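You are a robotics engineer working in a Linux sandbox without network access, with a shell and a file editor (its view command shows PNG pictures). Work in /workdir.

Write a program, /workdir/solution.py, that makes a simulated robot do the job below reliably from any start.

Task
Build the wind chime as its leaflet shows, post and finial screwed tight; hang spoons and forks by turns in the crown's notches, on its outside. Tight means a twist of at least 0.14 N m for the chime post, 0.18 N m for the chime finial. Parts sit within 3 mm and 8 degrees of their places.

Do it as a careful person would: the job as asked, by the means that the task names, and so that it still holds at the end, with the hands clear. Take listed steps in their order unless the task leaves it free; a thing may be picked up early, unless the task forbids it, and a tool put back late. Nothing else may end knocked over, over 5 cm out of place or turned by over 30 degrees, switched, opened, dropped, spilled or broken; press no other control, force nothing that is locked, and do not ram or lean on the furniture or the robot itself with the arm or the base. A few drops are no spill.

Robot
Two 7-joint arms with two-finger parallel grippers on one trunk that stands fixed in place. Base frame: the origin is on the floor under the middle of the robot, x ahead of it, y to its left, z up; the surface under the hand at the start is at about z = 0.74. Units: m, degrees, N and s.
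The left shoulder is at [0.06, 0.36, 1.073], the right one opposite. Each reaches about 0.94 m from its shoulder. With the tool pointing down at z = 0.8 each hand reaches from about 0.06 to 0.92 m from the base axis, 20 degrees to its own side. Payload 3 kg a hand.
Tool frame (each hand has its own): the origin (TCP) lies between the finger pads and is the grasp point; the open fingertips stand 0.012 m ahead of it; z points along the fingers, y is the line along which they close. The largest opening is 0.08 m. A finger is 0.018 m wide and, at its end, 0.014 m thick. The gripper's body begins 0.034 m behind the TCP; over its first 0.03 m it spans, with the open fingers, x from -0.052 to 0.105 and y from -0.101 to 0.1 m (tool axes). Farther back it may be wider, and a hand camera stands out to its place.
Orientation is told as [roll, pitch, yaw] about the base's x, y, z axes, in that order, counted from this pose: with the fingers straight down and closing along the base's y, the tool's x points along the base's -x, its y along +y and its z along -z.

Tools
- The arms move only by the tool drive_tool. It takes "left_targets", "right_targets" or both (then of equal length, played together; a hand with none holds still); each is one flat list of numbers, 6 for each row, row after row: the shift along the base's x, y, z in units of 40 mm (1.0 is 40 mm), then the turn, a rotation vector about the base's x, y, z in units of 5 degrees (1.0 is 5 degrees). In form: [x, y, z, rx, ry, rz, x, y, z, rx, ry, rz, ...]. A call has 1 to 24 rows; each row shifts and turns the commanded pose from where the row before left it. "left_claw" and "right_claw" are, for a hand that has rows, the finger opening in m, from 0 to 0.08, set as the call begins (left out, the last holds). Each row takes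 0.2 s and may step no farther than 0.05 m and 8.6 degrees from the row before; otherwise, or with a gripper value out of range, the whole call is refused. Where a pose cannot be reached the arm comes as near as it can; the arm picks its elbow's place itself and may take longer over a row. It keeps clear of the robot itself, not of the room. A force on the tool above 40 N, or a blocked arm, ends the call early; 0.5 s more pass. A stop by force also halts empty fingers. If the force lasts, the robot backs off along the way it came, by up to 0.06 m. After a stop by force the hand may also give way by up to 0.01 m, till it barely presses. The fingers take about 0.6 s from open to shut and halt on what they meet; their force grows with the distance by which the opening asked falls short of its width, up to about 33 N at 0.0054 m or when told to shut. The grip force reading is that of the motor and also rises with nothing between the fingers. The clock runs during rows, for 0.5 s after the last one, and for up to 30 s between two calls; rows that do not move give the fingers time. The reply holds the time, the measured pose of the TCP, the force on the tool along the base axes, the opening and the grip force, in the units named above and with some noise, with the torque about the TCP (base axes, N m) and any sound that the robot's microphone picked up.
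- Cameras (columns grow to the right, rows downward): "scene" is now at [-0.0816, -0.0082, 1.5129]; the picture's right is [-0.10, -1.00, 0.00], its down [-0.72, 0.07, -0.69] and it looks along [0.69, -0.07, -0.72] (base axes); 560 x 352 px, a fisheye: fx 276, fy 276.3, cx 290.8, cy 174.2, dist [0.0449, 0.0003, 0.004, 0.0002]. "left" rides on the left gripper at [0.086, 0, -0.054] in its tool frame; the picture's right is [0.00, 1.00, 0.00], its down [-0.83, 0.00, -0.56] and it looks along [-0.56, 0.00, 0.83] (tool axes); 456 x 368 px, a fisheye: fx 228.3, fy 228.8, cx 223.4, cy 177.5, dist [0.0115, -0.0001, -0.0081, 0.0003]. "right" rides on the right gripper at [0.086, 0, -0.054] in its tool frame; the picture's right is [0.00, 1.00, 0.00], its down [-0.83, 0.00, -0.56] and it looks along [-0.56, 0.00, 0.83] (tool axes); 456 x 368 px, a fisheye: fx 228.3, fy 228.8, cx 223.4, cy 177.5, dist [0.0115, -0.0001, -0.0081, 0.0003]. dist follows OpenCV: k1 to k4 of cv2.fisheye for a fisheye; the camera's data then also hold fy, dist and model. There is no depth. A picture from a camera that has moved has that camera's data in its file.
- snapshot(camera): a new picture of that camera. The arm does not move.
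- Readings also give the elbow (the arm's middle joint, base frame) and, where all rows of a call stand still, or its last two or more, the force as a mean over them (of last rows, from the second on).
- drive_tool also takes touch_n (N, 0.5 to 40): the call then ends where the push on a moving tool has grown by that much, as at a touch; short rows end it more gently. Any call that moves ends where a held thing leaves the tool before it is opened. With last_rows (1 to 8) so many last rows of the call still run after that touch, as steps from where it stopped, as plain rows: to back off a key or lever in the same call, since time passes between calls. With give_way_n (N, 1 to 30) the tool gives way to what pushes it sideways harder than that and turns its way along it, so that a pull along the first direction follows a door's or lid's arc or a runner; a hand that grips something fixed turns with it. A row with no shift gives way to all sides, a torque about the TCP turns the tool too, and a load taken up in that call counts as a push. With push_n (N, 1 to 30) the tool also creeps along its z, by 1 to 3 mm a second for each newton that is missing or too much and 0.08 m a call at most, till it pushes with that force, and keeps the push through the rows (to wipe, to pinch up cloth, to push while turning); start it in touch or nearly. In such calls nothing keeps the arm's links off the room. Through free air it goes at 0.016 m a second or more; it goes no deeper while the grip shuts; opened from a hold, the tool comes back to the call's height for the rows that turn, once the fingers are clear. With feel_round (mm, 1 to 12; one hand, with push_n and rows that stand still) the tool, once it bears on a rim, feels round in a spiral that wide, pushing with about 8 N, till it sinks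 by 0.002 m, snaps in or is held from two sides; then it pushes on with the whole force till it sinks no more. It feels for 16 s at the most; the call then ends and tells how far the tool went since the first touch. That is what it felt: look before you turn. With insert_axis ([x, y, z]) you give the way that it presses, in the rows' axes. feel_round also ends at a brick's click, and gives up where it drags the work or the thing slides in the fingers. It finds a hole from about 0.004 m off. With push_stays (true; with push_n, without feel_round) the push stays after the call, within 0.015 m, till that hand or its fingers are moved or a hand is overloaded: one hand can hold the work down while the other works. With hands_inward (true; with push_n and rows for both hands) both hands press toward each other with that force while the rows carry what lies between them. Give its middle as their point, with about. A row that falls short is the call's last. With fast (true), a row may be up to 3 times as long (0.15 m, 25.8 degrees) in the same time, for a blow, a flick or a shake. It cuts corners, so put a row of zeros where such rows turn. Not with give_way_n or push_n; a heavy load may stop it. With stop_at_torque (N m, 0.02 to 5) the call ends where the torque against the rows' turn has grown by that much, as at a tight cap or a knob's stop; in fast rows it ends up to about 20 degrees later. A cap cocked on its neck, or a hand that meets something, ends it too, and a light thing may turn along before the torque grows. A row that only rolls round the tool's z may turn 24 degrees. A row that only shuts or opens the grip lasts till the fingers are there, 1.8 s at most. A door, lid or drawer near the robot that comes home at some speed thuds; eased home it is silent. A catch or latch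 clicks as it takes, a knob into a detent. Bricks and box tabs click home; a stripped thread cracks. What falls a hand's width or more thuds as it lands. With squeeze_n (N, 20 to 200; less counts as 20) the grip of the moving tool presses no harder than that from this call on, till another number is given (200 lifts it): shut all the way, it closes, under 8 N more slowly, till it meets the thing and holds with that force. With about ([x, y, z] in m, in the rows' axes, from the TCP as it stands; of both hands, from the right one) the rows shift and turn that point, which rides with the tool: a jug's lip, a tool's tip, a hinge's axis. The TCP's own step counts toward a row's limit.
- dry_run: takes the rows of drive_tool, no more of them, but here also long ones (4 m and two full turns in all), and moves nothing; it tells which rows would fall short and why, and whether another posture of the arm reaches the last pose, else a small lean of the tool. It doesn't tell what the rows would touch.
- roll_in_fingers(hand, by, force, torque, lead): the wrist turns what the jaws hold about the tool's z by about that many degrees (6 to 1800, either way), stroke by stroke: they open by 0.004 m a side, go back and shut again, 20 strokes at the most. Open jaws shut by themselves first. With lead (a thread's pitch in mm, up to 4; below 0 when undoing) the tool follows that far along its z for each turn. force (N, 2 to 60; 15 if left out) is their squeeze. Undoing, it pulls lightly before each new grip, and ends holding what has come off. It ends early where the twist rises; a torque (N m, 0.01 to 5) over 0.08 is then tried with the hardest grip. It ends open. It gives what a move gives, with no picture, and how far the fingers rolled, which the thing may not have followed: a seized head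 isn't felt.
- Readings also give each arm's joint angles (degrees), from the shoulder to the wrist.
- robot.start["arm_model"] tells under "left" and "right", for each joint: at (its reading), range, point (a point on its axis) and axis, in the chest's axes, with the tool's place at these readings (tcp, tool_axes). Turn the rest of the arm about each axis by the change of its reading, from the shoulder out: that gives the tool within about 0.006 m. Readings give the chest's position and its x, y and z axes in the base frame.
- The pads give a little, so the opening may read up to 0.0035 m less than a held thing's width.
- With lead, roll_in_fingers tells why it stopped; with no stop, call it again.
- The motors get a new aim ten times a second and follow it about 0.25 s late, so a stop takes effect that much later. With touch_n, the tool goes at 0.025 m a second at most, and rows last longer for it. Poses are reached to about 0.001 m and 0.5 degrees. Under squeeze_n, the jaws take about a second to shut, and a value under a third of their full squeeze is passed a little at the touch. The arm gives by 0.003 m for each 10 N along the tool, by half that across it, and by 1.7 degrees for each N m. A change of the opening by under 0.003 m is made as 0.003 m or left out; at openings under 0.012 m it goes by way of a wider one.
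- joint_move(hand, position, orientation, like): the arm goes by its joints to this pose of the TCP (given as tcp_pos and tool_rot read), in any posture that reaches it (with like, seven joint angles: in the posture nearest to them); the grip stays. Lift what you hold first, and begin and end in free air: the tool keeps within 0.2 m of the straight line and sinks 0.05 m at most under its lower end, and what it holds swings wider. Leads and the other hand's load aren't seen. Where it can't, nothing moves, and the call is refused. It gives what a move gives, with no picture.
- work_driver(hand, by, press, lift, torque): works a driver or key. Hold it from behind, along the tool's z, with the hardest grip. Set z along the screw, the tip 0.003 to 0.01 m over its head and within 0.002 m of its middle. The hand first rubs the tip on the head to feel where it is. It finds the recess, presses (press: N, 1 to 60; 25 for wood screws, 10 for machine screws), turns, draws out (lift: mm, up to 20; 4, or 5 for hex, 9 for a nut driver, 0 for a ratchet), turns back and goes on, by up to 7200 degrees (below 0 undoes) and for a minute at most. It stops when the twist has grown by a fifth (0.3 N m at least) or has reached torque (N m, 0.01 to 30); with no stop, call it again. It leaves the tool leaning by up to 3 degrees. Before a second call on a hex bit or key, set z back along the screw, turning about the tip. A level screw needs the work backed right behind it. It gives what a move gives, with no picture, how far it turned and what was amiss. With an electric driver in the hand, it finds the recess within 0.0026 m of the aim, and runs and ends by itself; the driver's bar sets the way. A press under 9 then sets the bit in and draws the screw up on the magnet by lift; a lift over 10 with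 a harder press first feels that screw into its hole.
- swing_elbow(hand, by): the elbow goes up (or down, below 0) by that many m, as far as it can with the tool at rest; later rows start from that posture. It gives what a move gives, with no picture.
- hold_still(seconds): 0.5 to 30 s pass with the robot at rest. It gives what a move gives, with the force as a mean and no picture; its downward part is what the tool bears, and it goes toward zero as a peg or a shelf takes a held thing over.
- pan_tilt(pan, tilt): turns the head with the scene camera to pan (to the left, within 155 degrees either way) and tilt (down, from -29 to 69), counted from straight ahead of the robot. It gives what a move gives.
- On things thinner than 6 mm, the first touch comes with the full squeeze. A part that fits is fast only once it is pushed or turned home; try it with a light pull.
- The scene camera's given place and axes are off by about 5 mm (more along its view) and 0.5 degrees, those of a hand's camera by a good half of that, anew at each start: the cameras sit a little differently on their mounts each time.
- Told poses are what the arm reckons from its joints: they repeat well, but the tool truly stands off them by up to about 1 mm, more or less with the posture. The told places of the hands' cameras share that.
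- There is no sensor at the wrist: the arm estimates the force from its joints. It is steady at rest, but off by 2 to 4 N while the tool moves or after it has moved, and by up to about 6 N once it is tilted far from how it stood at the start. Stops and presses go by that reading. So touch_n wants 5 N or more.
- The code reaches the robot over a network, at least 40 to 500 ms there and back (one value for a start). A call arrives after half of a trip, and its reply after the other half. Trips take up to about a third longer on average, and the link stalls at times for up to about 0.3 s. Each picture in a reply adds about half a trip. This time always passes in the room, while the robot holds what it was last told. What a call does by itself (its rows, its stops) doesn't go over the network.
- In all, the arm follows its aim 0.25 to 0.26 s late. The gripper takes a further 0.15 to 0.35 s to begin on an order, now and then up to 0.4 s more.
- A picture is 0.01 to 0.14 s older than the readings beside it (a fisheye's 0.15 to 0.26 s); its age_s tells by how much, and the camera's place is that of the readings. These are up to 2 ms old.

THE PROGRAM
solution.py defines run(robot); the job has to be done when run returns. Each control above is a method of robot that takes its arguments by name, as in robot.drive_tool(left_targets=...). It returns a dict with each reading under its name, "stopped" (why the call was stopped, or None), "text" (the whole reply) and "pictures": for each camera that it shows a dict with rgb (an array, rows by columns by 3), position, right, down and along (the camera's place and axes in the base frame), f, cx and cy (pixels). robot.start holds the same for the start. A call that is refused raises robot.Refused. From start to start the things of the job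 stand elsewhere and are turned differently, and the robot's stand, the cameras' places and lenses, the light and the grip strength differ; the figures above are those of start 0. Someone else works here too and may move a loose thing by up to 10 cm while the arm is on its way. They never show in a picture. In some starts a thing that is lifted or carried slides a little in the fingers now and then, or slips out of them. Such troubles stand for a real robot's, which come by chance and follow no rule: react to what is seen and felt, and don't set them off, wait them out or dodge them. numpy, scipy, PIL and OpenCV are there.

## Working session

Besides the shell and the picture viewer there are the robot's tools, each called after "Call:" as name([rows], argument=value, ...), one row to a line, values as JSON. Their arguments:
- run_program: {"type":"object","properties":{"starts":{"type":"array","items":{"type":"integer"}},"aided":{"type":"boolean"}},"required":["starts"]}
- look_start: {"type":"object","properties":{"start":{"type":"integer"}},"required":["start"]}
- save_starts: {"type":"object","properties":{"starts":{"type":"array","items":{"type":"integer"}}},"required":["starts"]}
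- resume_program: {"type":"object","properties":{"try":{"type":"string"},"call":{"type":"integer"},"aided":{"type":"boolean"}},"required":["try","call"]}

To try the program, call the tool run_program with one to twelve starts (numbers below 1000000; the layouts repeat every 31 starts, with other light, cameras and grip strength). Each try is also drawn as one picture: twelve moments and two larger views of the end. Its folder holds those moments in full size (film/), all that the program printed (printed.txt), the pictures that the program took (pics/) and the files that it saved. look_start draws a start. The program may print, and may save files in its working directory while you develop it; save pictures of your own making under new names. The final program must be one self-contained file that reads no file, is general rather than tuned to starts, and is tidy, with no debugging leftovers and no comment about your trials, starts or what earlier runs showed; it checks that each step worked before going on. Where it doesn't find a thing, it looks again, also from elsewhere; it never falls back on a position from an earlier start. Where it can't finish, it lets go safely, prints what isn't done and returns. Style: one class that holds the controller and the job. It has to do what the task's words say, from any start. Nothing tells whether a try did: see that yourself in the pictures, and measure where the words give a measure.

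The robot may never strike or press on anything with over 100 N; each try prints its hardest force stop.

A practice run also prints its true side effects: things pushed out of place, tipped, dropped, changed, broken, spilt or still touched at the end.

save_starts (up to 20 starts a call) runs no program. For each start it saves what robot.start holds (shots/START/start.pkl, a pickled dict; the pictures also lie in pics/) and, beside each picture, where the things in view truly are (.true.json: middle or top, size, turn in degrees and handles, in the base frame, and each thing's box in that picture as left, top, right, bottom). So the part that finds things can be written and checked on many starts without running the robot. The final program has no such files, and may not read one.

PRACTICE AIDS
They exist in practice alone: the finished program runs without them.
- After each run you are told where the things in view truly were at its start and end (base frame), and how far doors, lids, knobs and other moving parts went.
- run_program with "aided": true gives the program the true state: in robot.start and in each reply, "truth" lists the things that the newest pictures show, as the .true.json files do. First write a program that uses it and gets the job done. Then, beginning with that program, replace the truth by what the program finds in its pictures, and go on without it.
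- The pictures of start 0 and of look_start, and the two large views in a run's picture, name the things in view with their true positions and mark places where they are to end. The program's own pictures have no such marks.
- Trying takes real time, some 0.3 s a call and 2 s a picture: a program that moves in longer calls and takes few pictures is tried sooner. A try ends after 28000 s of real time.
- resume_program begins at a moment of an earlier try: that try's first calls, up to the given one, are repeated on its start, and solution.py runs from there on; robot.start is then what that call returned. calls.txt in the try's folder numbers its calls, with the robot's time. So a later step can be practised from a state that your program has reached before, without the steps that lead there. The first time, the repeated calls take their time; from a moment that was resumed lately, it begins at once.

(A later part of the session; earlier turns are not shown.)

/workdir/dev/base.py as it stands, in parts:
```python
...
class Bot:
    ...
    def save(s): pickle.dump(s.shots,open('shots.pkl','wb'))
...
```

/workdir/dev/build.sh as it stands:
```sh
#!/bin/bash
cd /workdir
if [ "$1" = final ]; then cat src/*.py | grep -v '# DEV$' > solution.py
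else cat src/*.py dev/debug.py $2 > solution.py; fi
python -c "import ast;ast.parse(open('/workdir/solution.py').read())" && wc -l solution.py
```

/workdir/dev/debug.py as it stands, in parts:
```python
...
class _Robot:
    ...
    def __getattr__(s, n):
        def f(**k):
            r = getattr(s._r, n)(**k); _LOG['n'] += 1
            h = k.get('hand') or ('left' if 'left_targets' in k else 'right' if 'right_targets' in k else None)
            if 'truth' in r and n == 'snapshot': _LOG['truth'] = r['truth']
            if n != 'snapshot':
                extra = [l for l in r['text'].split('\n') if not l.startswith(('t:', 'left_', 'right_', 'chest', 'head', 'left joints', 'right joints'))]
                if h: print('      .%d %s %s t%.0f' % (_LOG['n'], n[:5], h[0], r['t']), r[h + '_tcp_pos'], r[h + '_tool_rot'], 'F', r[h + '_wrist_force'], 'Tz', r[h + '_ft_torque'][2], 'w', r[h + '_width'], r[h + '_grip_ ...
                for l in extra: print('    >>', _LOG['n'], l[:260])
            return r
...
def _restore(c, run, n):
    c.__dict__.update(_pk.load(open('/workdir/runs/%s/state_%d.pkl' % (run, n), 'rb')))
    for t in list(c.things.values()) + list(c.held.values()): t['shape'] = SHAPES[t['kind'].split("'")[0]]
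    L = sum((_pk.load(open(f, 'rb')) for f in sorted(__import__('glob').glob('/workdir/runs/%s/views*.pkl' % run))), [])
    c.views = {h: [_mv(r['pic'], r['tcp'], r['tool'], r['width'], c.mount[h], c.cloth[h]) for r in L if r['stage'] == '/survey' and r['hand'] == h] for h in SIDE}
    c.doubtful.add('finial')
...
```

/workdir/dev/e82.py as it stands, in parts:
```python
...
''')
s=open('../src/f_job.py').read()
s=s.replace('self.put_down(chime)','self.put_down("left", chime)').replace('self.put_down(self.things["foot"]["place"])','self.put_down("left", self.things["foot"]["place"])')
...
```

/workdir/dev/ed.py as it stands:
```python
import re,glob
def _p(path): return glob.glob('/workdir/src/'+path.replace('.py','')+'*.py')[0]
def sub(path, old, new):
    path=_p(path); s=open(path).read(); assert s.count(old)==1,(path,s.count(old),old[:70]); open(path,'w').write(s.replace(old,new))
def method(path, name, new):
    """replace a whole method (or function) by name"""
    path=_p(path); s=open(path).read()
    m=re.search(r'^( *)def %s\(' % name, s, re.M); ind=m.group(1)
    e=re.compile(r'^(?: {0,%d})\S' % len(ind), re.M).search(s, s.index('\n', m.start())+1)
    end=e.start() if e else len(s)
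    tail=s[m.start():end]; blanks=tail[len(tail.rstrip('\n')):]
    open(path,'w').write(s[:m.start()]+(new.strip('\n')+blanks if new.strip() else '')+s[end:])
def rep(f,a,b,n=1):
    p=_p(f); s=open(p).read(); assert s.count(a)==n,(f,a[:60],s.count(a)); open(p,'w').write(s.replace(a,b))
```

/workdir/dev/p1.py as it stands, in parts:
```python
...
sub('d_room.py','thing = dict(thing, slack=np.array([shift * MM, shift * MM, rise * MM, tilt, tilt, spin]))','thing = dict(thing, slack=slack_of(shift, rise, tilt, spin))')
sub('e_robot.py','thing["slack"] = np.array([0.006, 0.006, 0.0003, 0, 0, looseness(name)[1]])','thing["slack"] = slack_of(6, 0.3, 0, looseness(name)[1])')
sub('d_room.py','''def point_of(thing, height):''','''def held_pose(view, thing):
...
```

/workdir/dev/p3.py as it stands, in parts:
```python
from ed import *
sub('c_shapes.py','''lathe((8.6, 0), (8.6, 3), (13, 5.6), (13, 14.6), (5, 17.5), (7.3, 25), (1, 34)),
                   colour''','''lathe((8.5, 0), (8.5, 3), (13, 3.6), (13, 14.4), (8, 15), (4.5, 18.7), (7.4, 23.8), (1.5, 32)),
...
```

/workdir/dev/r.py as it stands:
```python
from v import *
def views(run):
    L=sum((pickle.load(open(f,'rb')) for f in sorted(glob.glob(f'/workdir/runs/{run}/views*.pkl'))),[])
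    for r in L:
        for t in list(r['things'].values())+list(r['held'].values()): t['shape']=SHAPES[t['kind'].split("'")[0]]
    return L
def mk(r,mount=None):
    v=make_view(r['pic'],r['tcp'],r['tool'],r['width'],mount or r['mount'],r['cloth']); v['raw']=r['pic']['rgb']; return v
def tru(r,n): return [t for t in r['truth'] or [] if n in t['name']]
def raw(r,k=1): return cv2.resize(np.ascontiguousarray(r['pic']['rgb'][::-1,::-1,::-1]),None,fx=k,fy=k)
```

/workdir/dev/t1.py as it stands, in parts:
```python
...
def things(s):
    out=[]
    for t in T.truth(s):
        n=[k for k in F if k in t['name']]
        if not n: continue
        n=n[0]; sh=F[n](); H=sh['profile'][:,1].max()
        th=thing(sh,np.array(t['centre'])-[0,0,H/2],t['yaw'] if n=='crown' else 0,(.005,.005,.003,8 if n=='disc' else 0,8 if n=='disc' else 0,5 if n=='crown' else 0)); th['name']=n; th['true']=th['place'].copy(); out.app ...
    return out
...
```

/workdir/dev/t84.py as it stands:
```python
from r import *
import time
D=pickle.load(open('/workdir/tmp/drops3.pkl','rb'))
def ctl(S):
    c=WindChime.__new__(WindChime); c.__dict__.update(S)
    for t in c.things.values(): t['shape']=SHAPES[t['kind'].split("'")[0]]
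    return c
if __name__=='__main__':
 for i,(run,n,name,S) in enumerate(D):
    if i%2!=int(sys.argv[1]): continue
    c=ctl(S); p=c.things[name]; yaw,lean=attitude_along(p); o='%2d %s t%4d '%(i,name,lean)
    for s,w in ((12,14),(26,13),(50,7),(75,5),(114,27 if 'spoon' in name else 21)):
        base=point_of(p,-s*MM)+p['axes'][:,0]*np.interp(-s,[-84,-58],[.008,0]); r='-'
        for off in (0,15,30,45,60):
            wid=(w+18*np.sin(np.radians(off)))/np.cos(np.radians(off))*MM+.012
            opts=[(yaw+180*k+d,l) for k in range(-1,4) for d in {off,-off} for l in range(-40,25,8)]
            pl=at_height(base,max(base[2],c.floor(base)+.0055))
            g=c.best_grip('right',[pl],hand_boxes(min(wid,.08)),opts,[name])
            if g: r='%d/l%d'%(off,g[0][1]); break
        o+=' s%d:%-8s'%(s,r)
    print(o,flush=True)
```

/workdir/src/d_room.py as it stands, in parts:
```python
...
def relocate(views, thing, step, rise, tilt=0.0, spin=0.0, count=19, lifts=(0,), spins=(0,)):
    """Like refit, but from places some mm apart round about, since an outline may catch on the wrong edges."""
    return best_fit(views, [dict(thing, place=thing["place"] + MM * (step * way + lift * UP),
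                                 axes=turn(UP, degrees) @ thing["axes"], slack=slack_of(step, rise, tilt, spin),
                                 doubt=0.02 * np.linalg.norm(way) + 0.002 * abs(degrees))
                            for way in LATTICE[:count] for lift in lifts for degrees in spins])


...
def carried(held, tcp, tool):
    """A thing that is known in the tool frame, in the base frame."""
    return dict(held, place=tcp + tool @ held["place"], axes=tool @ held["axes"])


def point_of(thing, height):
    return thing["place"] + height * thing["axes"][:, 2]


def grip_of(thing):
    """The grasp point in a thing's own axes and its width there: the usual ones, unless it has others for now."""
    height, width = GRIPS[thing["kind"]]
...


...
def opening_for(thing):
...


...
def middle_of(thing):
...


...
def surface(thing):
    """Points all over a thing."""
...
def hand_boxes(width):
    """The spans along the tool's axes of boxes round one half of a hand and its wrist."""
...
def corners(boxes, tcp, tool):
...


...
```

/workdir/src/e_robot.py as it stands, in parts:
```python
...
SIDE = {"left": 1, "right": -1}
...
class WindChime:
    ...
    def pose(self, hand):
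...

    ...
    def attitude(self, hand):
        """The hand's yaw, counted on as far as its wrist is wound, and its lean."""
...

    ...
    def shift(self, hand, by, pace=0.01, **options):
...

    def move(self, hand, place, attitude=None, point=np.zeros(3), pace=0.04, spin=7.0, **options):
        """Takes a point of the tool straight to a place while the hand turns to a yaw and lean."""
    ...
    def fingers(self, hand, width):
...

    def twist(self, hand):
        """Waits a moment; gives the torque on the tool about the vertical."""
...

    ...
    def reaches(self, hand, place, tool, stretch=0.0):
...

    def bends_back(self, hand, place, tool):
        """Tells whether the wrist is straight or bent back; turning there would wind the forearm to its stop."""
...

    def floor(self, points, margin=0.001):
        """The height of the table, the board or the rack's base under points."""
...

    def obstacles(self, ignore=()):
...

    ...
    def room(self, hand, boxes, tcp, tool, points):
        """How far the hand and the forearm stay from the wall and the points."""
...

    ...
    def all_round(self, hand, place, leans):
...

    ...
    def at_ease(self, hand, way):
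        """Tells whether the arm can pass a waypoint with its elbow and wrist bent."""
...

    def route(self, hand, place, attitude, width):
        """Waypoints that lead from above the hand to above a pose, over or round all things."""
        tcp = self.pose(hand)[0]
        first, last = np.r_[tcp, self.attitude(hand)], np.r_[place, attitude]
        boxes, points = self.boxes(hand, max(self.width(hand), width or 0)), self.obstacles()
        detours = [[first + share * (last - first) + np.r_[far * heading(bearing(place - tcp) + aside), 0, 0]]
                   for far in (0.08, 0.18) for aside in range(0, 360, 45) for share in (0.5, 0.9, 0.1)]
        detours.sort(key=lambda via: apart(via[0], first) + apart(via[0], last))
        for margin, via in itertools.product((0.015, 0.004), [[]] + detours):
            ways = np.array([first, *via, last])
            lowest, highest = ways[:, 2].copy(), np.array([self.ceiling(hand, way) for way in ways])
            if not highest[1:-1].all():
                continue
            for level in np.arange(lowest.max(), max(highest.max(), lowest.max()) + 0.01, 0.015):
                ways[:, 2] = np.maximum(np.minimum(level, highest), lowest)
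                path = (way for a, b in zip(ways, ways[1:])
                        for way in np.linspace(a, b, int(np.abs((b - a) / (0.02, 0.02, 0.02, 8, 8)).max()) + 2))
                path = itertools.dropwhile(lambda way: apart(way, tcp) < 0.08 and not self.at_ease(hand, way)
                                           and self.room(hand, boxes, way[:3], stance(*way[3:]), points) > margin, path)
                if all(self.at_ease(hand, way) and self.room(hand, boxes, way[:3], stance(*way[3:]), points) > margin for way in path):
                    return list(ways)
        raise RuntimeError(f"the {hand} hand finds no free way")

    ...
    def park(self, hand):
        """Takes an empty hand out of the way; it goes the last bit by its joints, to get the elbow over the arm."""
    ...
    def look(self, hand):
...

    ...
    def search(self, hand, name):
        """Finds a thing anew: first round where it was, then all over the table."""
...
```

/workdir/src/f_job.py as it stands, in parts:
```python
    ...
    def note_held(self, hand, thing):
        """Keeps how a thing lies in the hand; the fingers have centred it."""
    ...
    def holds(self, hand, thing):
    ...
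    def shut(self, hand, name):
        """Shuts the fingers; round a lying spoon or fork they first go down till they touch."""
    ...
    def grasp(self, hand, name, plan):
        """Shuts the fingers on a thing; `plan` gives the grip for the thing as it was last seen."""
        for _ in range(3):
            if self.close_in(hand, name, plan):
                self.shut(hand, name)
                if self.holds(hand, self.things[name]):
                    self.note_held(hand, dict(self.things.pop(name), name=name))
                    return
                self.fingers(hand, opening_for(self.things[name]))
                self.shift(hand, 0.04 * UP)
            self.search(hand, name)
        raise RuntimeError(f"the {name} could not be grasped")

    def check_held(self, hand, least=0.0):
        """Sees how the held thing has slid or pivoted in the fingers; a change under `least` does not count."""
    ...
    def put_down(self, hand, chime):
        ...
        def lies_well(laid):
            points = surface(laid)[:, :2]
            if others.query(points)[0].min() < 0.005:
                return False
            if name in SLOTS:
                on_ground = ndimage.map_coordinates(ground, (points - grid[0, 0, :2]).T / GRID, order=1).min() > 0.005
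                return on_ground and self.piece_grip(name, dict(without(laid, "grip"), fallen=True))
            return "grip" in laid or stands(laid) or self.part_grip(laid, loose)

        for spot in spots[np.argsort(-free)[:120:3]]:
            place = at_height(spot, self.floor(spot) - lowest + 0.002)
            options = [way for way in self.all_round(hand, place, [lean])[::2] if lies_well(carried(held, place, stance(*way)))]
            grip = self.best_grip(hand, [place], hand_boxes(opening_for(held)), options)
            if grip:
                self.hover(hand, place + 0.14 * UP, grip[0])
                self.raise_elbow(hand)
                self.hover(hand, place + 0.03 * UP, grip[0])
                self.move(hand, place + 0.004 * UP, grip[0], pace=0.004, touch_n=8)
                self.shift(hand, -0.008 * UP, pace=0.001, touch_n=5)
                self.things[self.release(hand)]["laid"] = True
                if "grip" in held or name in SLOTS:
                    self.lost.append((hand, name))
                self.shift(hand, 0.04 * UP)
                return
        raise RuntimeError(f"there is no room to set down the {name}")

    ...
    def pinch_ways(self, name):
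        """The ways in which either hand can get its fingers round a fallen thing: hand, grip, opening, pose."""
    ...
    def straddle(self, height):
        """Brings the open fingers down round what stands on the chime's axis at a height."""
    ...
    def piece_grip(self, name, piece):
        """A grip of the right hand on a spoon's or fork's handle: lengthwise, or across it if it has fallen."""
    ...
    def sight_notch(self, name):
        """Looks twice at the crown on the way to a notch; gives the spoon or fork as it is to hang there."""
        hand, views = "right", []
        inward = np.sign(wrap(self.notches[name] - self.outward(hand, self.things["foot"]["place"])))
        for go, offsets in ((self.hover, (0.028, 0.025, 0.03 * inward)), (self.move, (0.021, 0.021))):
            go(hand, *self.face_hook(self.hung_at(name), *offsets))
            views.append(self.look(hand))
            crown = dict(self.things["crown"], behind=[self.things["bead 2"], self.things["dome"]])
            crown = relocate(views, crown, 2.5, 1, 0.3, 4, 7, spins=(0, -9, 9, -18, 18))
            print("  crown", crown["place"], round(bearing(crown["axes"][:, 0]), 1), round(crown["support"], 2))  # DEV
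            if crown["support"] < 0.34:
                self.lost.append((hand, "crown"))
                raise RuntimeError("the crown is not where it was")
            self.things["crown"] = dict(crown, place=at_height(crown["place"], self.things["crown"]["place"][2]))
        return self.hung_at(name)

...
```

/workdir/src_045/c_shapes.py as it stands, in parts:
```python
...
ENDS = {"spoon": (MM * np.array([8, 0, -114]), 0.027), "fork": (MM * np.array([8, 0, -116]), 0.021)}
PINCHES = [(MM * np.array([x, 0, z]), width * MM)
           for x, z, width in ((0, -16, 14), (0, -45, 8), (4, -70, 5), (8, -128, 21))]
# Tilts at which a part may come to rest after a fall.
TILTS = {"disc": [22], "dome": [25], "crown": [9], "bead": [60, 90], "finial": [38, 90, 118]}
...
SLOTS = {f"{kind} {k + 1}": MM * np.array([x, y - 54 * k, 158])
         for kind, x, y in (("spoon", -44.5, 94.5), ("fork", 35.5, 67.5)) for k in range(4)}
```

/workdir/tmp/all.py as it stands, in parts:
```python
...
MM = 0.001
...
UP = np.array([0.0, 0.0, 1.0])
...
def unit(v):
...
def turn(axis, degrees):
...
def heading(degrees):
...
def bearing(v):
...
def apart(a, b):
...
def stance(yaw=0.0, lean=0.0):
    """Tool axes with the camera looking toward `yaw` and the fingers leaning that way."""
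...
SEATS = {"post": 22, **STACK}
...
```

```bash
cd /workdir/dev; python - <<'E'
from ed import *
rep('e_robot.py','''                path = (way for a, b in zip(ways, ways[1:])
                        for way in np.linspace(a, b, int(np.abs((b - a) / (0.02, 0.02, 0.02, 8, 8)).max()) + 2))
                path = itertools.dropwhile(lambda way: apart(way, tcp) < 0.08 and not self.at_ease(hand, way)
                                           and self.room(hand, boxes, way[:3], stance(*way[3:]), points) > margin, path)
                if all(self.at_ease(hand, way) and self.room(hand, boxes, way[:3], stance(*way[3:]), points) > margin for way in path):
                    return list(ways)
''','''                path = np.vstack([np.linspace(a, b, int(np.abs((b - a) / (0.02, 0.02, 0.02, 8, 8)).max()) + 2)
                                  for a, b in zip(ways, ways[1:])])
                under_way = itertools.dropwhile(lambda way: apart(way, tcp) < 0.08 and not self.at_ease(hand, way), path)
                if (all(self.room(hand, boxes, way[:3], stance(*way[3:]), points) > margin for way in path)
                        and all(self.at_ease(hand, way) for way in under_way)):
                    return list(ways)
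''')
rep('f_job.py','''                self.shut(hand, name)
                if self.holds(hand, self.things[name]):
                    self.note_held(hand, dict(self.things.pop(name), name=name))
                    return
                self.fingers(hand, opening_for(self.things[name]))
''','''                self.shut(hand, name)
                thing = self.things[name]
                if "fallen" in thing and 0.005 < self.width(hand) < 0.01:  # the handle narrows
                    thing = dict(thing, grip=(grip_of(thing)[0], self.width(hand) + 0.001))
                if self.holds(hand, thing):
                    del self.things[name]
                    self.note_held(hand, dict(thing, name=name))
                    return
                self.fingers(hand, opening_for(thing))
''')
rep('f_job.py','''            options = [way for way in self.all_round(hand, place, [lean])[::2] if lies_well(carried(held, place, stance(*way)))]
''','''            options = [way for way in self.all_round(hand, place, [lean])[4::2]
                       if not self.bends_back(hand, place, stance(*way)) and lies_well(carried(held, place, stance(*way)))]
''')
rep('f_job.py','''                self.shift(hand, -0.008 * UP, pace=0.001, touch_n=5)
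                self.things[self.release''','''                self.shift(hand, -0.008 * UP, pace=0.001, touch_n=5)
                if name in SLOTS:
                    self.shift(hand, 0.002 * UP)
                self.things[self.release''')
rep('f_job.py','''        for spot in spots[np.argsort(-free)[:120:3]]:
''','''        merit = np.minimum(free, 0.07) - 0.05 * np.linalg.norm(spots - self.pose(hand)[0], axis=1)
        for spot in spots[np.argsort(-merit)[:400:5]]:
''')
rep('c_shapes.py','''PINCHES = [(MM * np.array([x, 0, z]), width * MM)
           for x, z, width in ((0, -16, 14), (0, -45, 8), (4, -70, 5), (8, -128, 21))]
''','''PINCHES = [(MM * np.array([x, 0, z]), width * MM) for x, z, width in ((0, -16, 14), (0, -45, 8), (4, -70, 5))]
''')
rep('f_job.py','''            crown = relocate(views, crown, 2.5, 1, 0.3, 4, 7, spins=(0, -9, 9, -18, 18))
''','''            for step, count in ((2.5, 7), (4, 37)):
                if count == 7 or crown["support"] < 0.45:
                    crown = relocate(views, crown, step, 1, 0.3, 4, count, spins=(0, -9, 9, -18, 18))
''')
E
grep -n "def pinches" -A16 ../src/d_room.py | tail -8; cat t100.py | head -30
```

```text
259-        opening = (width + 0.018 * np.sin(np.radians(askew))) / np.cos(np.radians(askew)) + 0.012
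260-        if opening < 0.08 and askew < (25 if width > 0.02 else 90):
261-            yield (point, width), opening, [yaw + 180 * k + aside for k in range(-1, 4) for aside in {askew, -askew}]
262-
263-
264-def attitude_along(piece):
265-    """The yaw and lean of a hand that points down a spoon's or fork's handle, with its camera off the hook's side."""
266-    yaw, axis = bearing(piece["axes"][:, 1]) - 90, piece["axes"][:, 2]
from t84 import *
import re
for run,name in (('043_start75','fork 4'),('043_start79','fork 1')):
    for f in sorted(glob.glob('/workdir/runs/%s/state_*.pkl'%run),key=lambda f:-int(re.findall(r'state_(\d+)',f)[0])):
        S=pickle.load(open(f,'rb'))
        if S['things'].get(name,{}).get('merit',0)>.5: D.append((run,int(re.findall(r'state_(\d+)',f)[0]),name,S)); break
if __name__=='__main__':
  ims=[]
  for i in (1,9,19,22,24,25):
    run,n,name,S=D[i]; c=ctl(S); c.things[name]['kind']=name.split()[0]; im=np.full((330,400,3),255,np.uint8); f=middle_of(c.things[name])
    for k,t in c.things.items():
        for p in surface(t): cv2.circle(im,(int(200-(p[1]-f[1])*800),int(165-(p[0]-f[0])*800)),1,(0,0,255) if k==name else (int(min(255,max(0,p[2]-.74)*1500)),120,0),-1)
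    p=c.things[name]['place']; cv2.circle(im,(int(200-(p[1]-f[1])*800),int(165-(p[0]-f[0])*800)),5,(0,0,0),1)
    w=next(c.pinch_ways(name),None); print(i,run,n,f.round(3),c.things[name]['place'].round(3),bool(c.piece_grip(name,c.things[name])),w and (w[0],w[1][0][2],w[4]))
    cv2.putText(im,'%d %s'%(i,name),(3,320),0,.5,(0,0,0),1); ims.append(im)
  save(ims,3)
```

```bash
cd /workdir/dev; python - <<'E'
from ed import *
rep('f_job.py','''            for step, count in ((2.5, 7), (4, 37)):
                if count == 7 or crown["support"] < 0.45:
                    crown = relocate(views, crown, step, 1, 0.3, 4, count, spins=(0, -9, 9, -18, 18))
''','''            for step, count in ((2.5, 7), (4, 37)):
                crown = relocate(views, crown, step, 1, 0.3, 4, count, spins=(0, -9, 9, -18, 18))
                if crown["support"] > 0.45:
                    break
''')
E
cat > t125.py <<'E'
from t100 import *
for i,(run,n,name,S) in enumerate(D):
    if i%2!=int(sys.argv[1]): continue
    c=ctl(S); c.things[name]['kind']=name.split()[0]; p=c.things[name]
    g=c.piece_grip(name,p)
    w=None if g else next(c.pinch_ways(name),None)
    print(i,name,middle_of(p).round(2),'grip' if g else w and (w[0],w[1][0][2],np.round(w[4])),flush=True)
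E
time (python t125.py 0 > ../tmp/o1 & python t125.py 1 > ../tmp/o2; wait); cat ../tmp/o1 ../tmp/o2 | sort -n | grep -v grip
```

```text
0 spoon 3 [ 0.62 -0.19  0.74] ('right', np.float64(-0.114), array([-6., 12.]))
1 fork 1 [ 0.75 -0.04  0.75] None
5 fork 2 [ 0.7  -0.3   0.81] ('right', np.float64(-0.016), array([-16.,   6.]))
7 fork 4 [ 0.61 -0.23  0.75] ('right', np.float64(-0.016), array([64., 24.]))
9 fork 2 [ 0.69 -0.2   0.75] None
11 spoon 1 [ 0.67 -0.09  0.75] None
12 spoon 2 [ 0.65 -0.19  0.74] ('right', np.float64(-0.016), array([100., -18.]))
13 fork 1 [ 0.74 -0.13  0.74] ('right', np.float64(-0.116), array([-39., -18.]))
14 fork 2 [ 0.69 -0.19  0.75] ('right', np.float64(-0.016), array([3., 6.]))
19 fork 4 [ 0.75 -0.17  0.75] None
20 spoon 1 [ 0.69 -0.23  0.74] None
21 spoon 2 [ 0.64 -0.31  0.74] ('right', np.float64(-0.114), array([89., 18.]))
22 fork 1 [ 0.77 -0.28  0.74] None
24 fork 4 [ 0.64 -0.04  0.75] None
25 fork 1 [ 0.8  -0.23  0.74] None
real	1m35.363s
user	2m37.040s
sys	0m0.363s
```

```bash
cd /workdir/dev; cat > t126.py <<'E'
from t100 import *
ims=[]
for i in (1,9,11,19,20,22,24,25):
    run,n,name,S=D[i]; c=ctl(S); im=np.full((330,340,3),255,np.uint8); f=middle_of(c.things[name])
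    px=lambda p:(int(170-(p[1]-f[1])*650),int(165-(p[0]-f[0])*650))
    for k,t in c.things.items():
        for p in surface(t): cv2.circle(im,px(p),1,(0,0,255) if k==name else (int(min(255,max(0,p[2]-.74)*1500)),120,0),-1)
    cv2.circle(im,px(c.things[name]['place']),5,(0,0,0),1)
    cv2.putText(im,'%d %s %s'%(i,name,f.round(2)[:2]),(3,320),0,.5,(0,0,0),1); ims.append(im)
save(ims,4)
E
python t126.py
```

```text
(no output)
```

View /workdir/tmp/a.png

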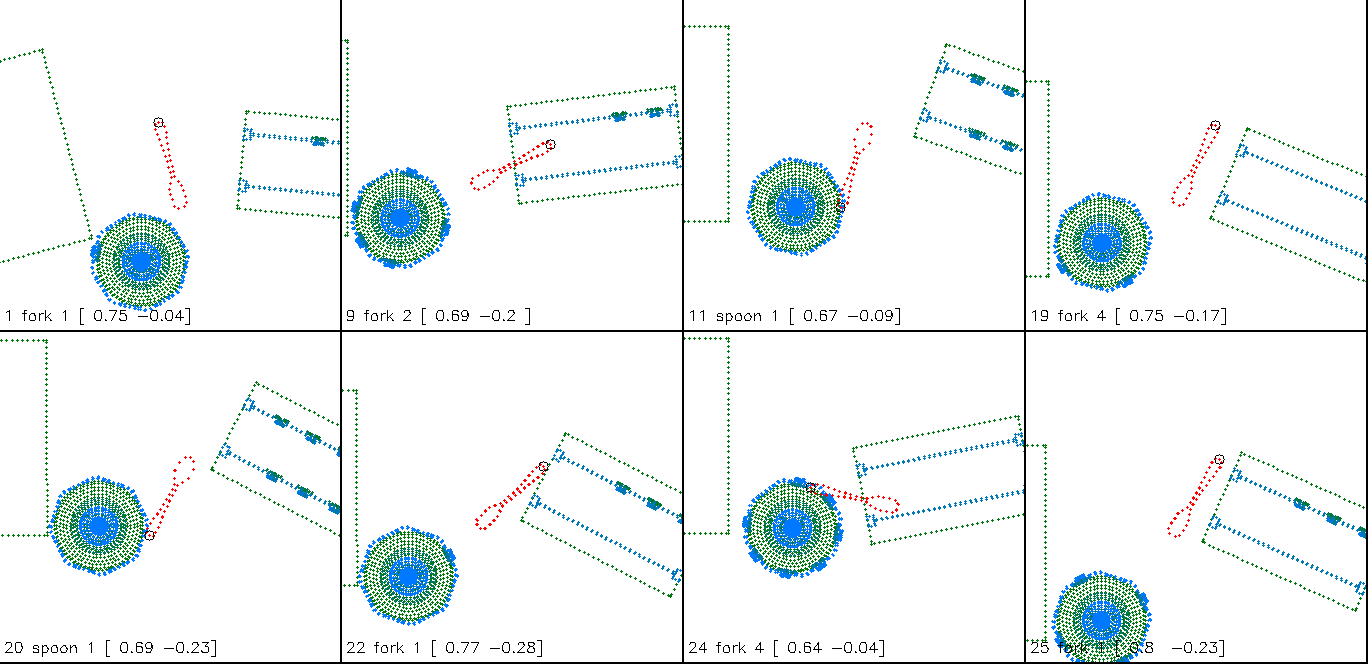

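```bash
cd /workdir/dev; cat > t127.py <<'E'
from t100 import *
I=(1,9,11,19,20,22,24,25)
for i in I[int(sys.argv[1])::2]:
    run,n,name,S=D[i]; c=ctl(S); c.things[name]['kind']=name.split()[0]; p=c.things[name]; pts=c.obstacles([name]); B=hand_boxes(0.0)
    o=[]
    for s in (5,30,68,105,130):
        tip=point_of(p,-s*MM); tip[2]=c.floor(tip)+.004; best=(-1,); cnt=0
        for hand in SIDE:
          for yaw,lean in c.all_round(hand,tip,range(-42,43,7)):
            tool=stance(yaw,lean); e=corners(B[:1],np.zeros(3),tool); tcp=tip-.012*tool[:,2]; tcp[2]=tip[2]-corners(B,np.zeros(3),tool)[:,2].min()
            if not c.reaches(hand,tcp,tool,.008) or c.bends_back(hand,tcp,tool): continue
            r=c.room(hand,B,tcp,tool,pts)
            if r>.003:
                r=min(r,*[c.room(hand,B,tcp-h*tool[:,2],tool,pts) for h in (.03,.06,.1,.14)])
                cnt+=r>.003
            best=max(best,(round(r*1000),hand[0],round(yaw),lean))
        o.append((s,cnt,best))
    print(i,*o,flush=True)
E
time (python t127.py 0 > ../tmp/o1 & python t127.py 1 > ../tmp/o2; wait); cat ../tmp/o1 ../tmp/o2 | sort -n | sed 's/np.int64//g'
```

```text
1 (5, 0, (0, 'r', 84, 42)) (30, 0, (0, 'r', 95, 42)) (68, (1), (16, 'l', -110, 42)) (105, 0, (0, 'r', 166, 21)) (130, 0, (0, 'r', 166, 28))
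9 (5, 0, (0, 'r', 199, 28)) (30, 0, (0, 'r', 201, 28)) (68, 0, (0, 'r', 205, 35)) (105, 0, (0, 'r', 188, 35)) (130, 0, (0, 'r', 170, 42))
11 (5, 11, (17, 'r', 78, 42)) (30, (11), (22, 'r', 76, 42)) (68, (7), (10, 'l', -126, -42)) (105, 0, (0, 'r', 172, 28)) (130, 0, (0, 'r', 181, 21))
19 (5, 0, (0, 'r', 202, 0)) (30, 0, (0, 'r', 203, 7)) (68, 0, (0, 'r', 185, 14)) (105, 0, (0, 'r', 177, 21)) (130, 0, (0, 'r', 189, -14))
20 (5, (13), (23, 'r', 65, 42)) (30, (8), (28, 'r', 64, 42)) (68, 2, (6, 'r', 41, 42)) (105, 0, (0, 'r', 179, 28)) (130, 0, (0, 'r', 178, 21))
22 (5, 0, (0, 'r', 192, 7)) (30, 0, (0, 'r', 194, 14)) (68, 0, (0, 'r', 176, 14)) (105, 0, (0, 'r', 169, 21)) (130, 0, (0, 'r', 180, 28))
24 (5, 0, (0, 'r', 143, 42)) (30, 0, (0, 'r', 152, 42)) (68, 0, (0, 'r', 219, 28)) (105, 0, (0, 'r', 217, -7)) (130, 0, (0, 'r', 215, 7))
25 (5, 0, (0, 'r', 197, -7)) (30, 0, (0, 'r', 198, 0)) (68, 0, (0, 'r', 200, 7)) (105, 0, (0, 'r', 202, 14)) (130, 0, (0, 'r', 204, 21))
real	0m13.954s
user	0m21.271s
sys	0m0.108s
```

```bash
cd /workdir; cat dev/x8.py; for r in 046 047 048; do echo == $r; grep -av "check_grip\|view " runs/${r}_start98/log.txt | tail -22 | cut -c1-170; done | tail -60
```

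```text
def _tru(c, tag):
    c.look('right'); print('Trouble', tag, [(t['name'][-5:], t.get('yaw'), np.round(t['centre'], 4).tolist()) for t in _LOG['views'][-1]['truth'] if any(n in t['name'] for n in ('foot', 'crown', 'finial', 'post', 'dome', 'disc'))])
def _script(c):
    _restore(c, '045_start98', 575); h = 'right'
    release = c.release
    def swing(hand):
        C = c.things['crown']['place']; tcp, tool = c.pose(h); yaw, lean = c.attitude(h); c.twist(h)
        print('Trouble 0', c.reading['right_wrist_force'], c.attitude(h))
        for k in range(1, 4):
            ok = c.move(h, C, (yaw - 30 * k, lean), (C - tcp) @ tool, spin=2, touch_n=7)
            print('Trouble', k, ok, c.reading['right_wrist_force'], c.attitude(h), c.width(h))
            if not ok: break
        c.things['crown']['axes'] = turn(UP, c.attitude(h)[0] - yaw) @ c.things['crown']['axes']
        return release(hand)
    WindChime.release = lambda self, hand: swing(hand)
    for name in ('spoon 1', 'spoon 2'):
        c.notches[name] = 100 + wrap(bearing(c.things['crown']['axes'][:, 0]) - 100, 45)
        c.unhook(name); goal = c.sight_notch(name); _tru(c, 'before'); c.hook_on(goal); _tru(c, 'after')
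== 046
      .14 drive r t1213 [0.577, -0.0447, 0.9446] [-0.1, -20.0, 56.7] F [0.9, -2.2, -0.8] Tz 0.01 w 0.0159 0.0 q 8 14 23 128 9 21 -35
Trouble free [0.8, -1.9, -0.7] [0.26, 0.1, 0.05]
      .16 drive r t1217 [0.5654, -0.0616, 1.005] [-0.1, -20.0, 56.7] F [-0.9, -0.2, -0.5] Tz 0.02 w 0.0163 0.0 q 6 5 24 129 14 29 -39
Trouble spoke [(' foot', 99.0, [0.611, 0.007, 0.757]), ('crown', -103.0, [0.611, 0.007, 0.927]), (' post', -109.0, [0.611, 0.007, 0.878])]
      .18 drive r t1218 [0.5656, -0.0618, 1.0435] [-0.1, -19.9, 56.7] F [-0.3, 0.7, -0.7] Tz -0.06 w 0.0451 0.1 q 5 1 24 127 15 35 -38
      .19 drive r t1220 [0.6108, 0.0063, 1.0447] [0.3, 0.1, 90.0] F [-0.5, -0.4, -0.6] Tz -0.06 w 0.0451 0.0 q 13 23 25 93 -10 66 -50
      .20 drive r t1223 [0.6109, 0.0064, 0.9937] [-0.2, 0.1, 89.9] F [1.9, 1.1, 0.3] Tz 0.05 w 0.0451 0.2 q 13 26 24 97 -12 60 -49
      .21 drive r t1225 [0.6106, 0.0064, 0.9938] [-0.1, 0.1, 89.9] F [0.9, 0.8, 0.4] Tz -0.07 w 0.0252 22.7 q 13 26 24 97 -12 60 -49
Trouble grip [1.3, 1.3, 0.1] [-0.09, 0.22, -0.04] 0.0252
      .23 drive r t1229 [0.6104, 0.0065, 0.9938] [0.0, -0.2, 68.3] F [-0.5, 2.1, -0.2] Tz 0.0 w 0.0255 23.0 q 16 25 21 98 -10 59 -29
Trouble 1 [-0.6, 2.4, -0.2] [-0.19, 0.1, -0.02] [68.3003  0.2   ]
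      .25 drive r t1233 [0.6107, 0.0067, 0.9938] [0.1, 0.3, 45.9] F [-3.0, -0.2, 0.6] Tz 0.12 w 0.0252 23.2 q 19 25 17 97 -8 60 -7
Trouble 2 [-3.1, -0.1, 0.5] [-0.05, 0.12, 0.08] [45.7995 -0.3   ]
      .27 drive r t1237 [0.6112, 0.0068, 0.9939] [-0.1, -0.1, 24.1] F [-1.6, 2.2, -1.9] Tz 0.09 w 0.0255 22.4 q 21 24 14 97 -7 59 14
Trouble 3 [-1.7, 2.2, -1.8] [0.05, 0.06, 0.06] [24.0998  0.1   ]
      .29 drive r t1241 [0.611, 0.0067, 0.9939] [0.0, -0.1, 1.8] F [-0.1, 0.8, -0.5] Tz 0.17 w 0.0252 23.2 q 24 24 11 98 -5 59 35
Trouble 4 [0.0, 0.9, -0.7] [0.01, 0.09, 0.13] [1.8 0.1]
      .31 drive r t1244 [0.6109, 0.0067, 0.9939] [0.0, -0.2, 1.8] F [-0.5, 0.5, -0.6] Tz 0.07 w 0.0451 0.0 q 24 24 11 98 -5 59 35
Trouble free [-0.4, 0.6, -0.6] [0.03, 0.13, 0.06]
      .33 drive r t1248 [0.6106, 0.0065, 1.0439] [0.0, -0.1, 1.8] F [0.3, 1.0, -0.5] Tz 0.02 w 0.0451 0.0 q 24 21 11 94 -4 65 35
      .34 drive r t1249 [0.5508, 0.0067, 1.0444] [-0.4, 0.0, -0.1] F [-0.8, 0.9, 0.3] Tz -0.11 w 0.0799 0.1 q 25 13 12 106 -3 62 39
Trouble finial [(' foot', 99.0, [0.611, 0.007, 0.757]), ('crown', -105.0, [0.611, 0.007, 0.927]), (' post', -109.0, [0.611, 0.007, 0.878])]
== 047
#0 unhook spoon 1
Traceback (most recent call last):
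  File "solution.py", line 2199, in run
    try: _script(c)
         ~~~~~~~^^^
  File "solution.py", line 2228, in _script
    c.unhook(name); goal = c.sight_notch(name); _tru(c, 'before'); c.hook_on(goal); _tru(c, 'after')
    ~~~~~~~~^^^^^^
  File "solution.py", line 2173, in f
    if _LOG['depth'] == 1: _pk.dump({k: ({n: {a: b for a, b in t.items() if a != 'views'} for n, t in v.items()} if k in ('things', 'held') else v) for k, v in self.__dic
                           ~~~~~~~~^^^^^^^^^^^^^^^^^^^^^^^^^^^^^^^^^^^^^^^^^^^^^^^^^^^^^^^^^^^^^^^^^^^^^^^^^^^^^^^^^^^^^^^^^^^^^^^^^^^^^^^^^^^^^^^^^^^^^^^^^^^^^^^^^^^^^^^
AttributeError: Can't get local object '_script.<locals>.swing'

== 048
      .52 drive r t1266 [0.6266, -0.0987, 0.9725] [-0.1, -0.7, 113.8] F [-0.7, 1.1, -0.7] Tz -0.13 w 0.0141 22.7 q 0 21 27 108 -11 53 -82
  crown [0.6104 0.0084 0.9158] 30.3 0.56
      .54 drive r t1268 [0.6587, -0.0744, 0.9678] [0.0, -0.1, 120.1] F [-1.3, 0.6, 0.9] Tz 0.0 w 0.0141 22.9 q 2 28 27 98 -15 57 -86
  crown [0.6103 0.0067 0.9166] 29.8 0.56
Trouble before [(' foot', 97.0, [0.609, 0.006, 0.757]), (' disc', 167.0, [0.61, 0.006, 0.82]), ('crown', -104.0, [0.609, 0.006, 0.927]), (' dome', -61.0, [0.609, 0.006, 0
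#56 hook_on .
 #56 check_held right
  held [-0.1 -0.1  0.1] [ 0.  -0.4 -0.8] 0.52
      .58 drive r t1270 [0.6468, -0.0586, 0.9659] [0.2, -0.8, 120.1] F [-0.2, -0.6, 0.7] Tz 0.05 w 0.0141 22.9 q 3 28 28 99 -14 57 -84
      .59 drive r t1271 [0.6468, -0.0587, 0.9658] [0.2, -0.8, 120.1] F [-0.2, -0.5, 0.6] Tz 0.05 w 0.0141 22.7 q 3 28 28 99 -14 57 -84
      .60 drive r t1272 [0.6479, -0.0576, 0.9663] [0.2, -0.8, 120.1] F [-0.1, 0.0, 0.3] Tz 0.03 w 0.0141 22.7 q 3 28 27 99 -14 57 -84
      .61 drive r t1273 [0.648, -0.058, 0.9659] [0.2, -0.8, 120.1] F [0.8, 0.6, 0.2] Tz 0.13 w 0.0141 22.9 q 3 28 27 99 -14 57 -84
      .62 drive r t1276 [0.648, -0.0584, 0.946] [0.2, -0.8, 120.1] F [0.2, 0.9, 2.0] Tz -0.05 w 0.0141 23.1 q 4 30 27 100 -15 55 -84
  hook [-0.5039 -0.2574 -0.8385]
Trouble 0 [0.1, 1.1, 2.0] [120.1028   0.8   ]
      .64 drive r t1280 [0.6396, -0.0635, 0.9478] [-0.3, -0.8, 110.9] F [0.4, 0.7, -1.0] Tz -0.07 w 0.0141 22.9 q 4 27 26 103 -14 53 -76
    >> 64 stopped in row 7 (right hand): the force on the tool changed by as much as was asked; the commanded pose now lies on the row's line, as far along as the tool go
Trouble 1 False [0.4, 0.7, -1.0] [110.8958   0.8   ] 0.0141
 #64 release right
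      .65 drive r t1282 [0.6395, -0.0635, 0.9478] [-0.3, -0.8, 111.0] F [0.4, 0.8, -0.8] Tz -0.05 w 0.0281 0.0 q 4 27 26 103 -14 53 -76
      .66 drive r t1283 [0.644, -0.0723, 0.9781] [-0.3, -0.8, 111.0] F [0.2, 1.7, -1.5] Tz -0.02 w 0.0281 0.1 q 3 25 26 101 -12 56 -77
Trouble after [(' foot', 94.0, [0.608, 0.003, 0.757]), (' disc', 163.0, [0.608, 0.003, 0.82]), ('crown', -109.0, [0.608, 0.003, 0.927]), (' dome', -65.0, [0.608, 0.003, 0
```

```bash
cd /workdir; n=$(grep -a -n "slide_foot" runs/043_start74/log.txt | head -1 | cut -d: -f1); sed -n "$n,+120p" runs/043_start74/log.txt | grep -a -A12 " shut " | grep -av "check_grip" | cut -c1-170 | head -14; grep -a -A6 "fit_finial" -c runs/043_start74/log.txt; grep -a "held\|  close" -c runs/043_start74/log.txt
```

```text
1
104
```

```bash
cd /workdir; grep -a "^#[0-9]* hang" runs/045_start98/log.txt | tr '\n' ';'; cat > dev/x9.py <<'E'
def _tru(c, tag, h='left'):
    c.look(h); print('Trouble', tag, [(t['name'][-4:], t.get('yaw'), t.get('tilt'), np.round(t['centre'], 3).tolist()) for t in _LOG['views'][-1]['truth'] if any(n in t['name'] for n in ('foot', 'crown', 'finial')) or t['centre'][2] > .86 and 'spoon' in t['name']])
def _script(c):
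    _restore(c, '045_start98', _N); h = 'left'
    c.park('right')
    seat = SEATS['finial'] * MM
    c.straddle(seat + 0.011); _tru(c, 'before')
    def say(tag): c.twist(h); print('Trouble', tag, c.reading['left_wrist_force'], c.reading['left_tcp_pos'], c.width(h), c.reading['left_grip_force'])
    say('free'); c.fingers(h, 0); say('shut')
    for k in range(3):
        c.shift(h, 0.005 * UP, pace=0.001); say('up')
    _tru(c, 'lifted')
    c.shift(h, (0, 0.04, 0), pace=0.004); say('moved'); _tru(c, 'moved')
    yaw = c.attitude(h)[0]
    c.move(h, c.pose(h)[0], (yaw + 45, 0), spin=2); say('turned'); _tru(c, 'turned')
    c.shift(h, -0.014 * UP, pace=0.001); say('down')
    c.fingers(h, 0.045); c.shift(h, 0.05 * UP); _tru(c, 'after')
E
```

```text
#575 hang spoon 1;#608 hang spoon 2;#641 hang spoon 3;#691 hang spoon 3;#759 hang spoon 4;#824 hang spoon 4;#848 hang spoon 4;#972 hang fork 1;#1011 hang fork 2;#1042 hang fork 3;#1078 hang fork 4;
```

```bash
cd /workdir; (echo "_N=641"; cat dev/x9.py) > tmp/x.py; dev/build.sh dev tmp/x.py
```

```text
2277 solution.py
```

Call:
resume_program(try="045_start98", call=641, aided=true)

```text
start 98: the program ran to its end; ended at 1343 s after 29 calls; force stops 0; side effects: none; picture: runs/049_start98/film.png
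truly, at the start (base frame, m): chime foot middle [0.763, -0.027, 0.757], turned 87.0 degrees; clapper disc middle [0.596, 0.314, 0.756], turned -95.0 degrees; copper tube middle [0.772, 0.337, 0.783], turned -75.0 degrees; chime bead middle [0.672, 0.237, 0.758], turned 16.0 degrees; copper crown middle [0.827, 0.222, 0.757], turned -75.0 degrees; chime bead middle [0.716, 0.298, 0.758], turned -102.0 degrees; chime dome middle [0.708, 0.165, 0.761], turned -75.0 degrees; chime spoon middle [0.715, -0.178, 0.831], turned -95.0 degrees; chime fork middle [0.793, -0.212, 0.831], turned -95.0 degrees; chime spoon middle [0.711, -0.231, 0.831], turned -95.0 degrees; chime fork middle [0.788, -0.266, 0.831], turned -95.0 degrees; chime spoon middle [0.706, -0.285, 0.831], turned -95.0 degrees; chime fork middle [0.783, -0.32, 0.831], turned -95.0 degrees; chime spoon middle [0.701, -0.339, 0.831], turned -95.0 degrees; chime fork middle [0.779, -0.374, 0.831], turned -95.0 degrees; chime post middle [0.839, 0.355, 0.864], turned -75.0 degrees
truly, at the end (base frame, m): chime foot middle [0.614, 0.01, 0.757], turned 102.0 degrees; clapper disc middle [0.614, 0.009, 0.82], turned 172.0 degrees; copper tube middle [0.614, 0.009, 0.863], turned 178.0 degrees; chime bead middle [0.614, 0.01, 0.908], turned 7.0 degrees; copper crown middle [0.614, 0.009, 0.927], turned -99.0 degrees; chime bead middle [0.614, 0.009, 0.946], turned -128.0 degrees; chime dome middle [0.614, 0.009, 0.969], turned -55.0 degrees; chime spoon middle [0.546, 0.02, 0.884], turned -81.0 degrees; chime fork middle [0.793, -0.212, 0.831], turned -95.0 degrees; chime spoon middle [0.603, -0.059, 0.884], turned -9.0 degrees; chime fork middle [0.788, -0.266, 0.831], turned -95.0 degrees; chime spoon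 middle [0.706, -0.285, 0.831], turned -95.0 degrees; chime fork middle [0.783, -0.32, 0.831], turned -95.0 degrees; chime spoon middle [0.701, -0.339, 0.831], turned -95.0 degrees; chime fork middle [0.779, -0.374, 0.831], turned -95.0 degrees; chime post middle [0.614, 0.01, 0.878], turned -106.0 degrees
Trouble before [('foot', 100.0, 0, [0.611, 0.007, 0.757]), ('rown', -101.0, 0, [0.612, 0.007, 0.927]), ('poon', -101.0, 0, [0.543, 0.02, 0.884]), ('poon', -12.0, 0, [0.598, -0.062, 0.884])]
Trouble free [1.8, -2.8, 1.6] [0.611, 0.0067, 0.993] 0.0451 0.1
Trouble shut [1.9, -2.5, 1.7] [0.611, 0.0068, 0.993] 0.0252 23.4
Trouble up [1.6, -3.2, -10.9] [0.6112, 0.0068, 0.9939] 0.0252 22.7
Trouble up [0.0, -1.3, -11.5] [0.6111, 0.0067, 0.9991] 0.0252 22.9
Trouble up [-1.4, -1.0, -12.2] [0.611, 0.0067, 1.0035] 0.0248 23.1
Trouble lifted [('foot', 100.0, 0, [0.611, 0.007, 0.757]), ('rown', -101.0, 0, [0.612, 0.007, 0.927]), ('poon', -101.0, 0, [0.543, 0.02, 0.884]), ('poon', -11.0, 0, [0.599, -0.062, 0.884])]
Trouble moved [-0.1, -8.0, 1.8] [0.611, 0.0427, 1.012] 0.0248 22.9
Trouble moved [('foot', 100.0, 8, [0.611, 0.01, 0.766]), ('rown', -101.0, 8, [0.612, 0.034, 0.934]), ('poon', -101.0, 6, [0.543, 0.042, 0.89]), ('poon', -11.0, 2, [0.6, -0.036, 0.901])]
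Trouble turned [0.5, -7.8, 1.8] [0.611, 0.043, 1.0127] 0.0248 22.4
Trouble turned [('foot', 102.0, 8, [0.615, 0.011, 0.767]), ('rown', -98.0, 9, [0.619, 0.035, 0.935]), ('poon', -98.0, 5, [0.549, 0.041, 0.893]), ('poon', -9.0, 0, [0.61, -0.034, 0.903])]
Trouble down [-0.7, -9.5, 15.1] [0.6128, 0.0401, 1.0075] 0.0252 23.0
^^^^^^^^^^^^^^^^^^^^^^^^^^^
  File "solution.py", line 885, in drive
    raise RuntimeError(f"the {hand} arm fell short")
RuntimeError: the left arm fell short

END cpu 0
```

```bash
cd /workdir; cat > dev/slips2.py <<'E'
import re,glob,sys
for f in sorted(glob.glob('/workdir/runs/0[2345][0-9]_start*/log.txt')):
    L=open(f,errors='ignore').read().split('\n')
    for i,l in enumerate(L):
        m=re.match(r'Trouble: the (spoon \d|fork \d) (slipped|has turned)',l)
        if not m or any('INJECT' in x for x in L[max(0,i-14):i]): continue
        pos=[x for x in L[max(0,i-12):i] if re.match(r'\s+\.\d+ drive',x)]
        st=[x.split()[1] for x in L[:i] if re.match(r' {1,2}#\d+ (unhook|carry_round|sight_notch|hook_on|regrip|pick_up|fetch|hand_over)',x)]
        later=[x for x in L[i:] if x.startswith('Not done')]
        print(f.split('/')[3],m[1],st[-1] if st else '',re.search(r'\[.*?\] \[.*?\]',pos[-1])[0] if pos else '', 'BAD' if later and m[1] in later[0].split(',')[0] else '')
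E
python dev/slips2.py | cut -c1-130
```

```text
027_start11 fork 4 unhook [0.4796, -0.4206, 1.1039] [0.1, -0.2, -0.3] 
027_start3 fork 3 unhook [0.6333, -0.4191, 1.0221] [-0.2, -0.4, 10.0] 
027_start7 fork 4 unhook [0.7432, -0.3819, 1.0375] [0.1, 0.1, 25.4] 
034_start36 spoon 2 sight_notch [0.5591, -0.0799, 1.0642] [-0.1, 0.2, 23.3] BAD
036_start50 spoon 4 sight_notch [0.7794, -0.1596, 1.003] [0.0, 0.1, 135.3] BAD
036_start56 spoon 1 unhook [0.6401, -0.2628, 0.9096] [-0.1, -0.2, -1.0] 
036_start56 spoon 4 sight_notch [0.6274, -0.2761, 1.1675] [-0.2, 0.1, 75.2] BAD
037_start59 fork 3 sight_notch [0.6901, -0.3374, 1.031] [-0.2, -0.2, 7.4] 
037_start62 spoon 3 sight_notch [0.6707, -0.3433, 1.017] [-0.1, -0.3, 36.7] 
037_start62 spoon 4 sight_notch [0.6918, -0.458, 1.0982] [-0.3, -0.3, 5.0] 
037_start62 fork 3 unhook [0.7701, -0.4261, 0.9496] [0.1, -0.1, 5.0] 
037_start66 spoon 1 sight_notch [0.7517, -0.2141, 1.0337] [0.1, -0.1, 0.9] 
037_start66 spoon 2 sight_notch [0.7173, -0.2356, 1.0766] [0.0, -0.2, 5.8] 
043_start75 fork 4 carry_round [0.628, -0.0665, 1.0218] [0.3, -0.3, 99.7] BAD
043_start79 fork 1 carry_round [0.7427, -0.1813, 0.9725] [-0.7, 0.1, 84.6] BAD
043_start84 spoon 3 unhook [0.6809, -0.3672, 0.9481] [-0.1, -0.3, 17.3] BAD
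045_start100 spoon 3 regrip [0.5208, -0.3255, 0.8278] [0.2, 8.2, 4.8] 
045_start95 fork 1 regrip [0.5911, -0.0967, 0.9382] [0.3, 11.8, -115.6] BAD
045_start95 fork 3 regrip [0.6254, -0.177, 1.0993] [-0.4, -9.6, 60.5] BAD
```

```bash
cd /workdir/dev; cat > t128.py <<'E'
from t100 import *
import r as R_, v as V_
SW=[0]
def forearm2(shoulder,tcp,tool,along=None):
    span = tcp - 0.207 * tool[:, 2] - shoulder
    along = span if along is None else along
    span = span - 0.088 * unit(along - (along @ tool[:, 2]) * tool[:, 2])
    length = np.linalg.norm(span)
    slope = 12 + np.degrees(np.arccos(min((length ** 2 + 0.393 ** 2 - 0.327 ** 2) / (2 * 0.393 * length), 1)))
    a=turn(heading(bearing(span) + 90), slope) @ span / length
    return shoulder + span, turn(span/length,-np.sign(shoulder[1])*SW[0])@a
def balls2(shoulder,tcp,tool):
    a=None
    for _ in range(3): w,a=forearm2(shoulder,tcp,tool,a)
    return w - MM * np.dot([(0, 0), (0, 40), (0, 75), (60, 65), (120, 50), (180, 30), (240, 0),(380,0)], [a, np.sign(shoulder[1]) * unit(np.cross(a, tool[:, 2]))])
V_.forearm_balls=balls2
def reaches(self,hand,place,tool,stretch=0):
    a=None
    for _ in range(2): w,a=forearm2(self.shoulder[hand],place,tool,a)
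    return np.linalg.norm(w-self.shoulder[hand])<.703+stretch
WindChime.reaches=reaches
I=(1,9,11,19,20,22,24,25)
for i in I[int(sys.argv[1])::2]:
    run,n,name,S=D[i]; c=ctl(S); c.things[name]['kind']=name.split()[0]; o=[]
    for SW[0] in (25,50,75):
        w=next((w for w in c.pinch_ways(name)),None)
        o.append(w and (w[0][0],float(w[1][0][2]),np.round(w[4]).tolist(),'elb',round(float(balls2(c.shoulder[w[0]],w[3],stance(*w[4]))[-1,1]),2)))
    print(i,round(c.wall,2),*o,flush=True)
E
time (python t128.py 0 > ../tmp/o1 & python t128.py 1 > ../tmp/o2; wait); cat ../tmp/o1 ../tmp/o2 | sort -n
```

```text
1 -0.59 None None None
9 -0.64 None None None
11 -0.59 ('r', -0.07, [163.0, 24.0], 'elb', -0.33) ('r', -0.045, [163.0, 24.0], 'elb', -0.41) ('r', -0.114, [163.0, 6.0], 'elb', -0.46)
19 -0.64 None None None
20 -0.74 ('r', -0.016, [102.0, 24.0], 'elb', -0.44) ('r', -0.045, [152.0, 24.0], 'elb', -0.51) ('r', -0.045, [152.0, 24.0], 'elb', -0.56)
22 -0.74 None None None
24 -0.54 None None None
25 -0.69 None None None
real	2m19.668s
user	4m12.267s
sys	0m0.423s
```

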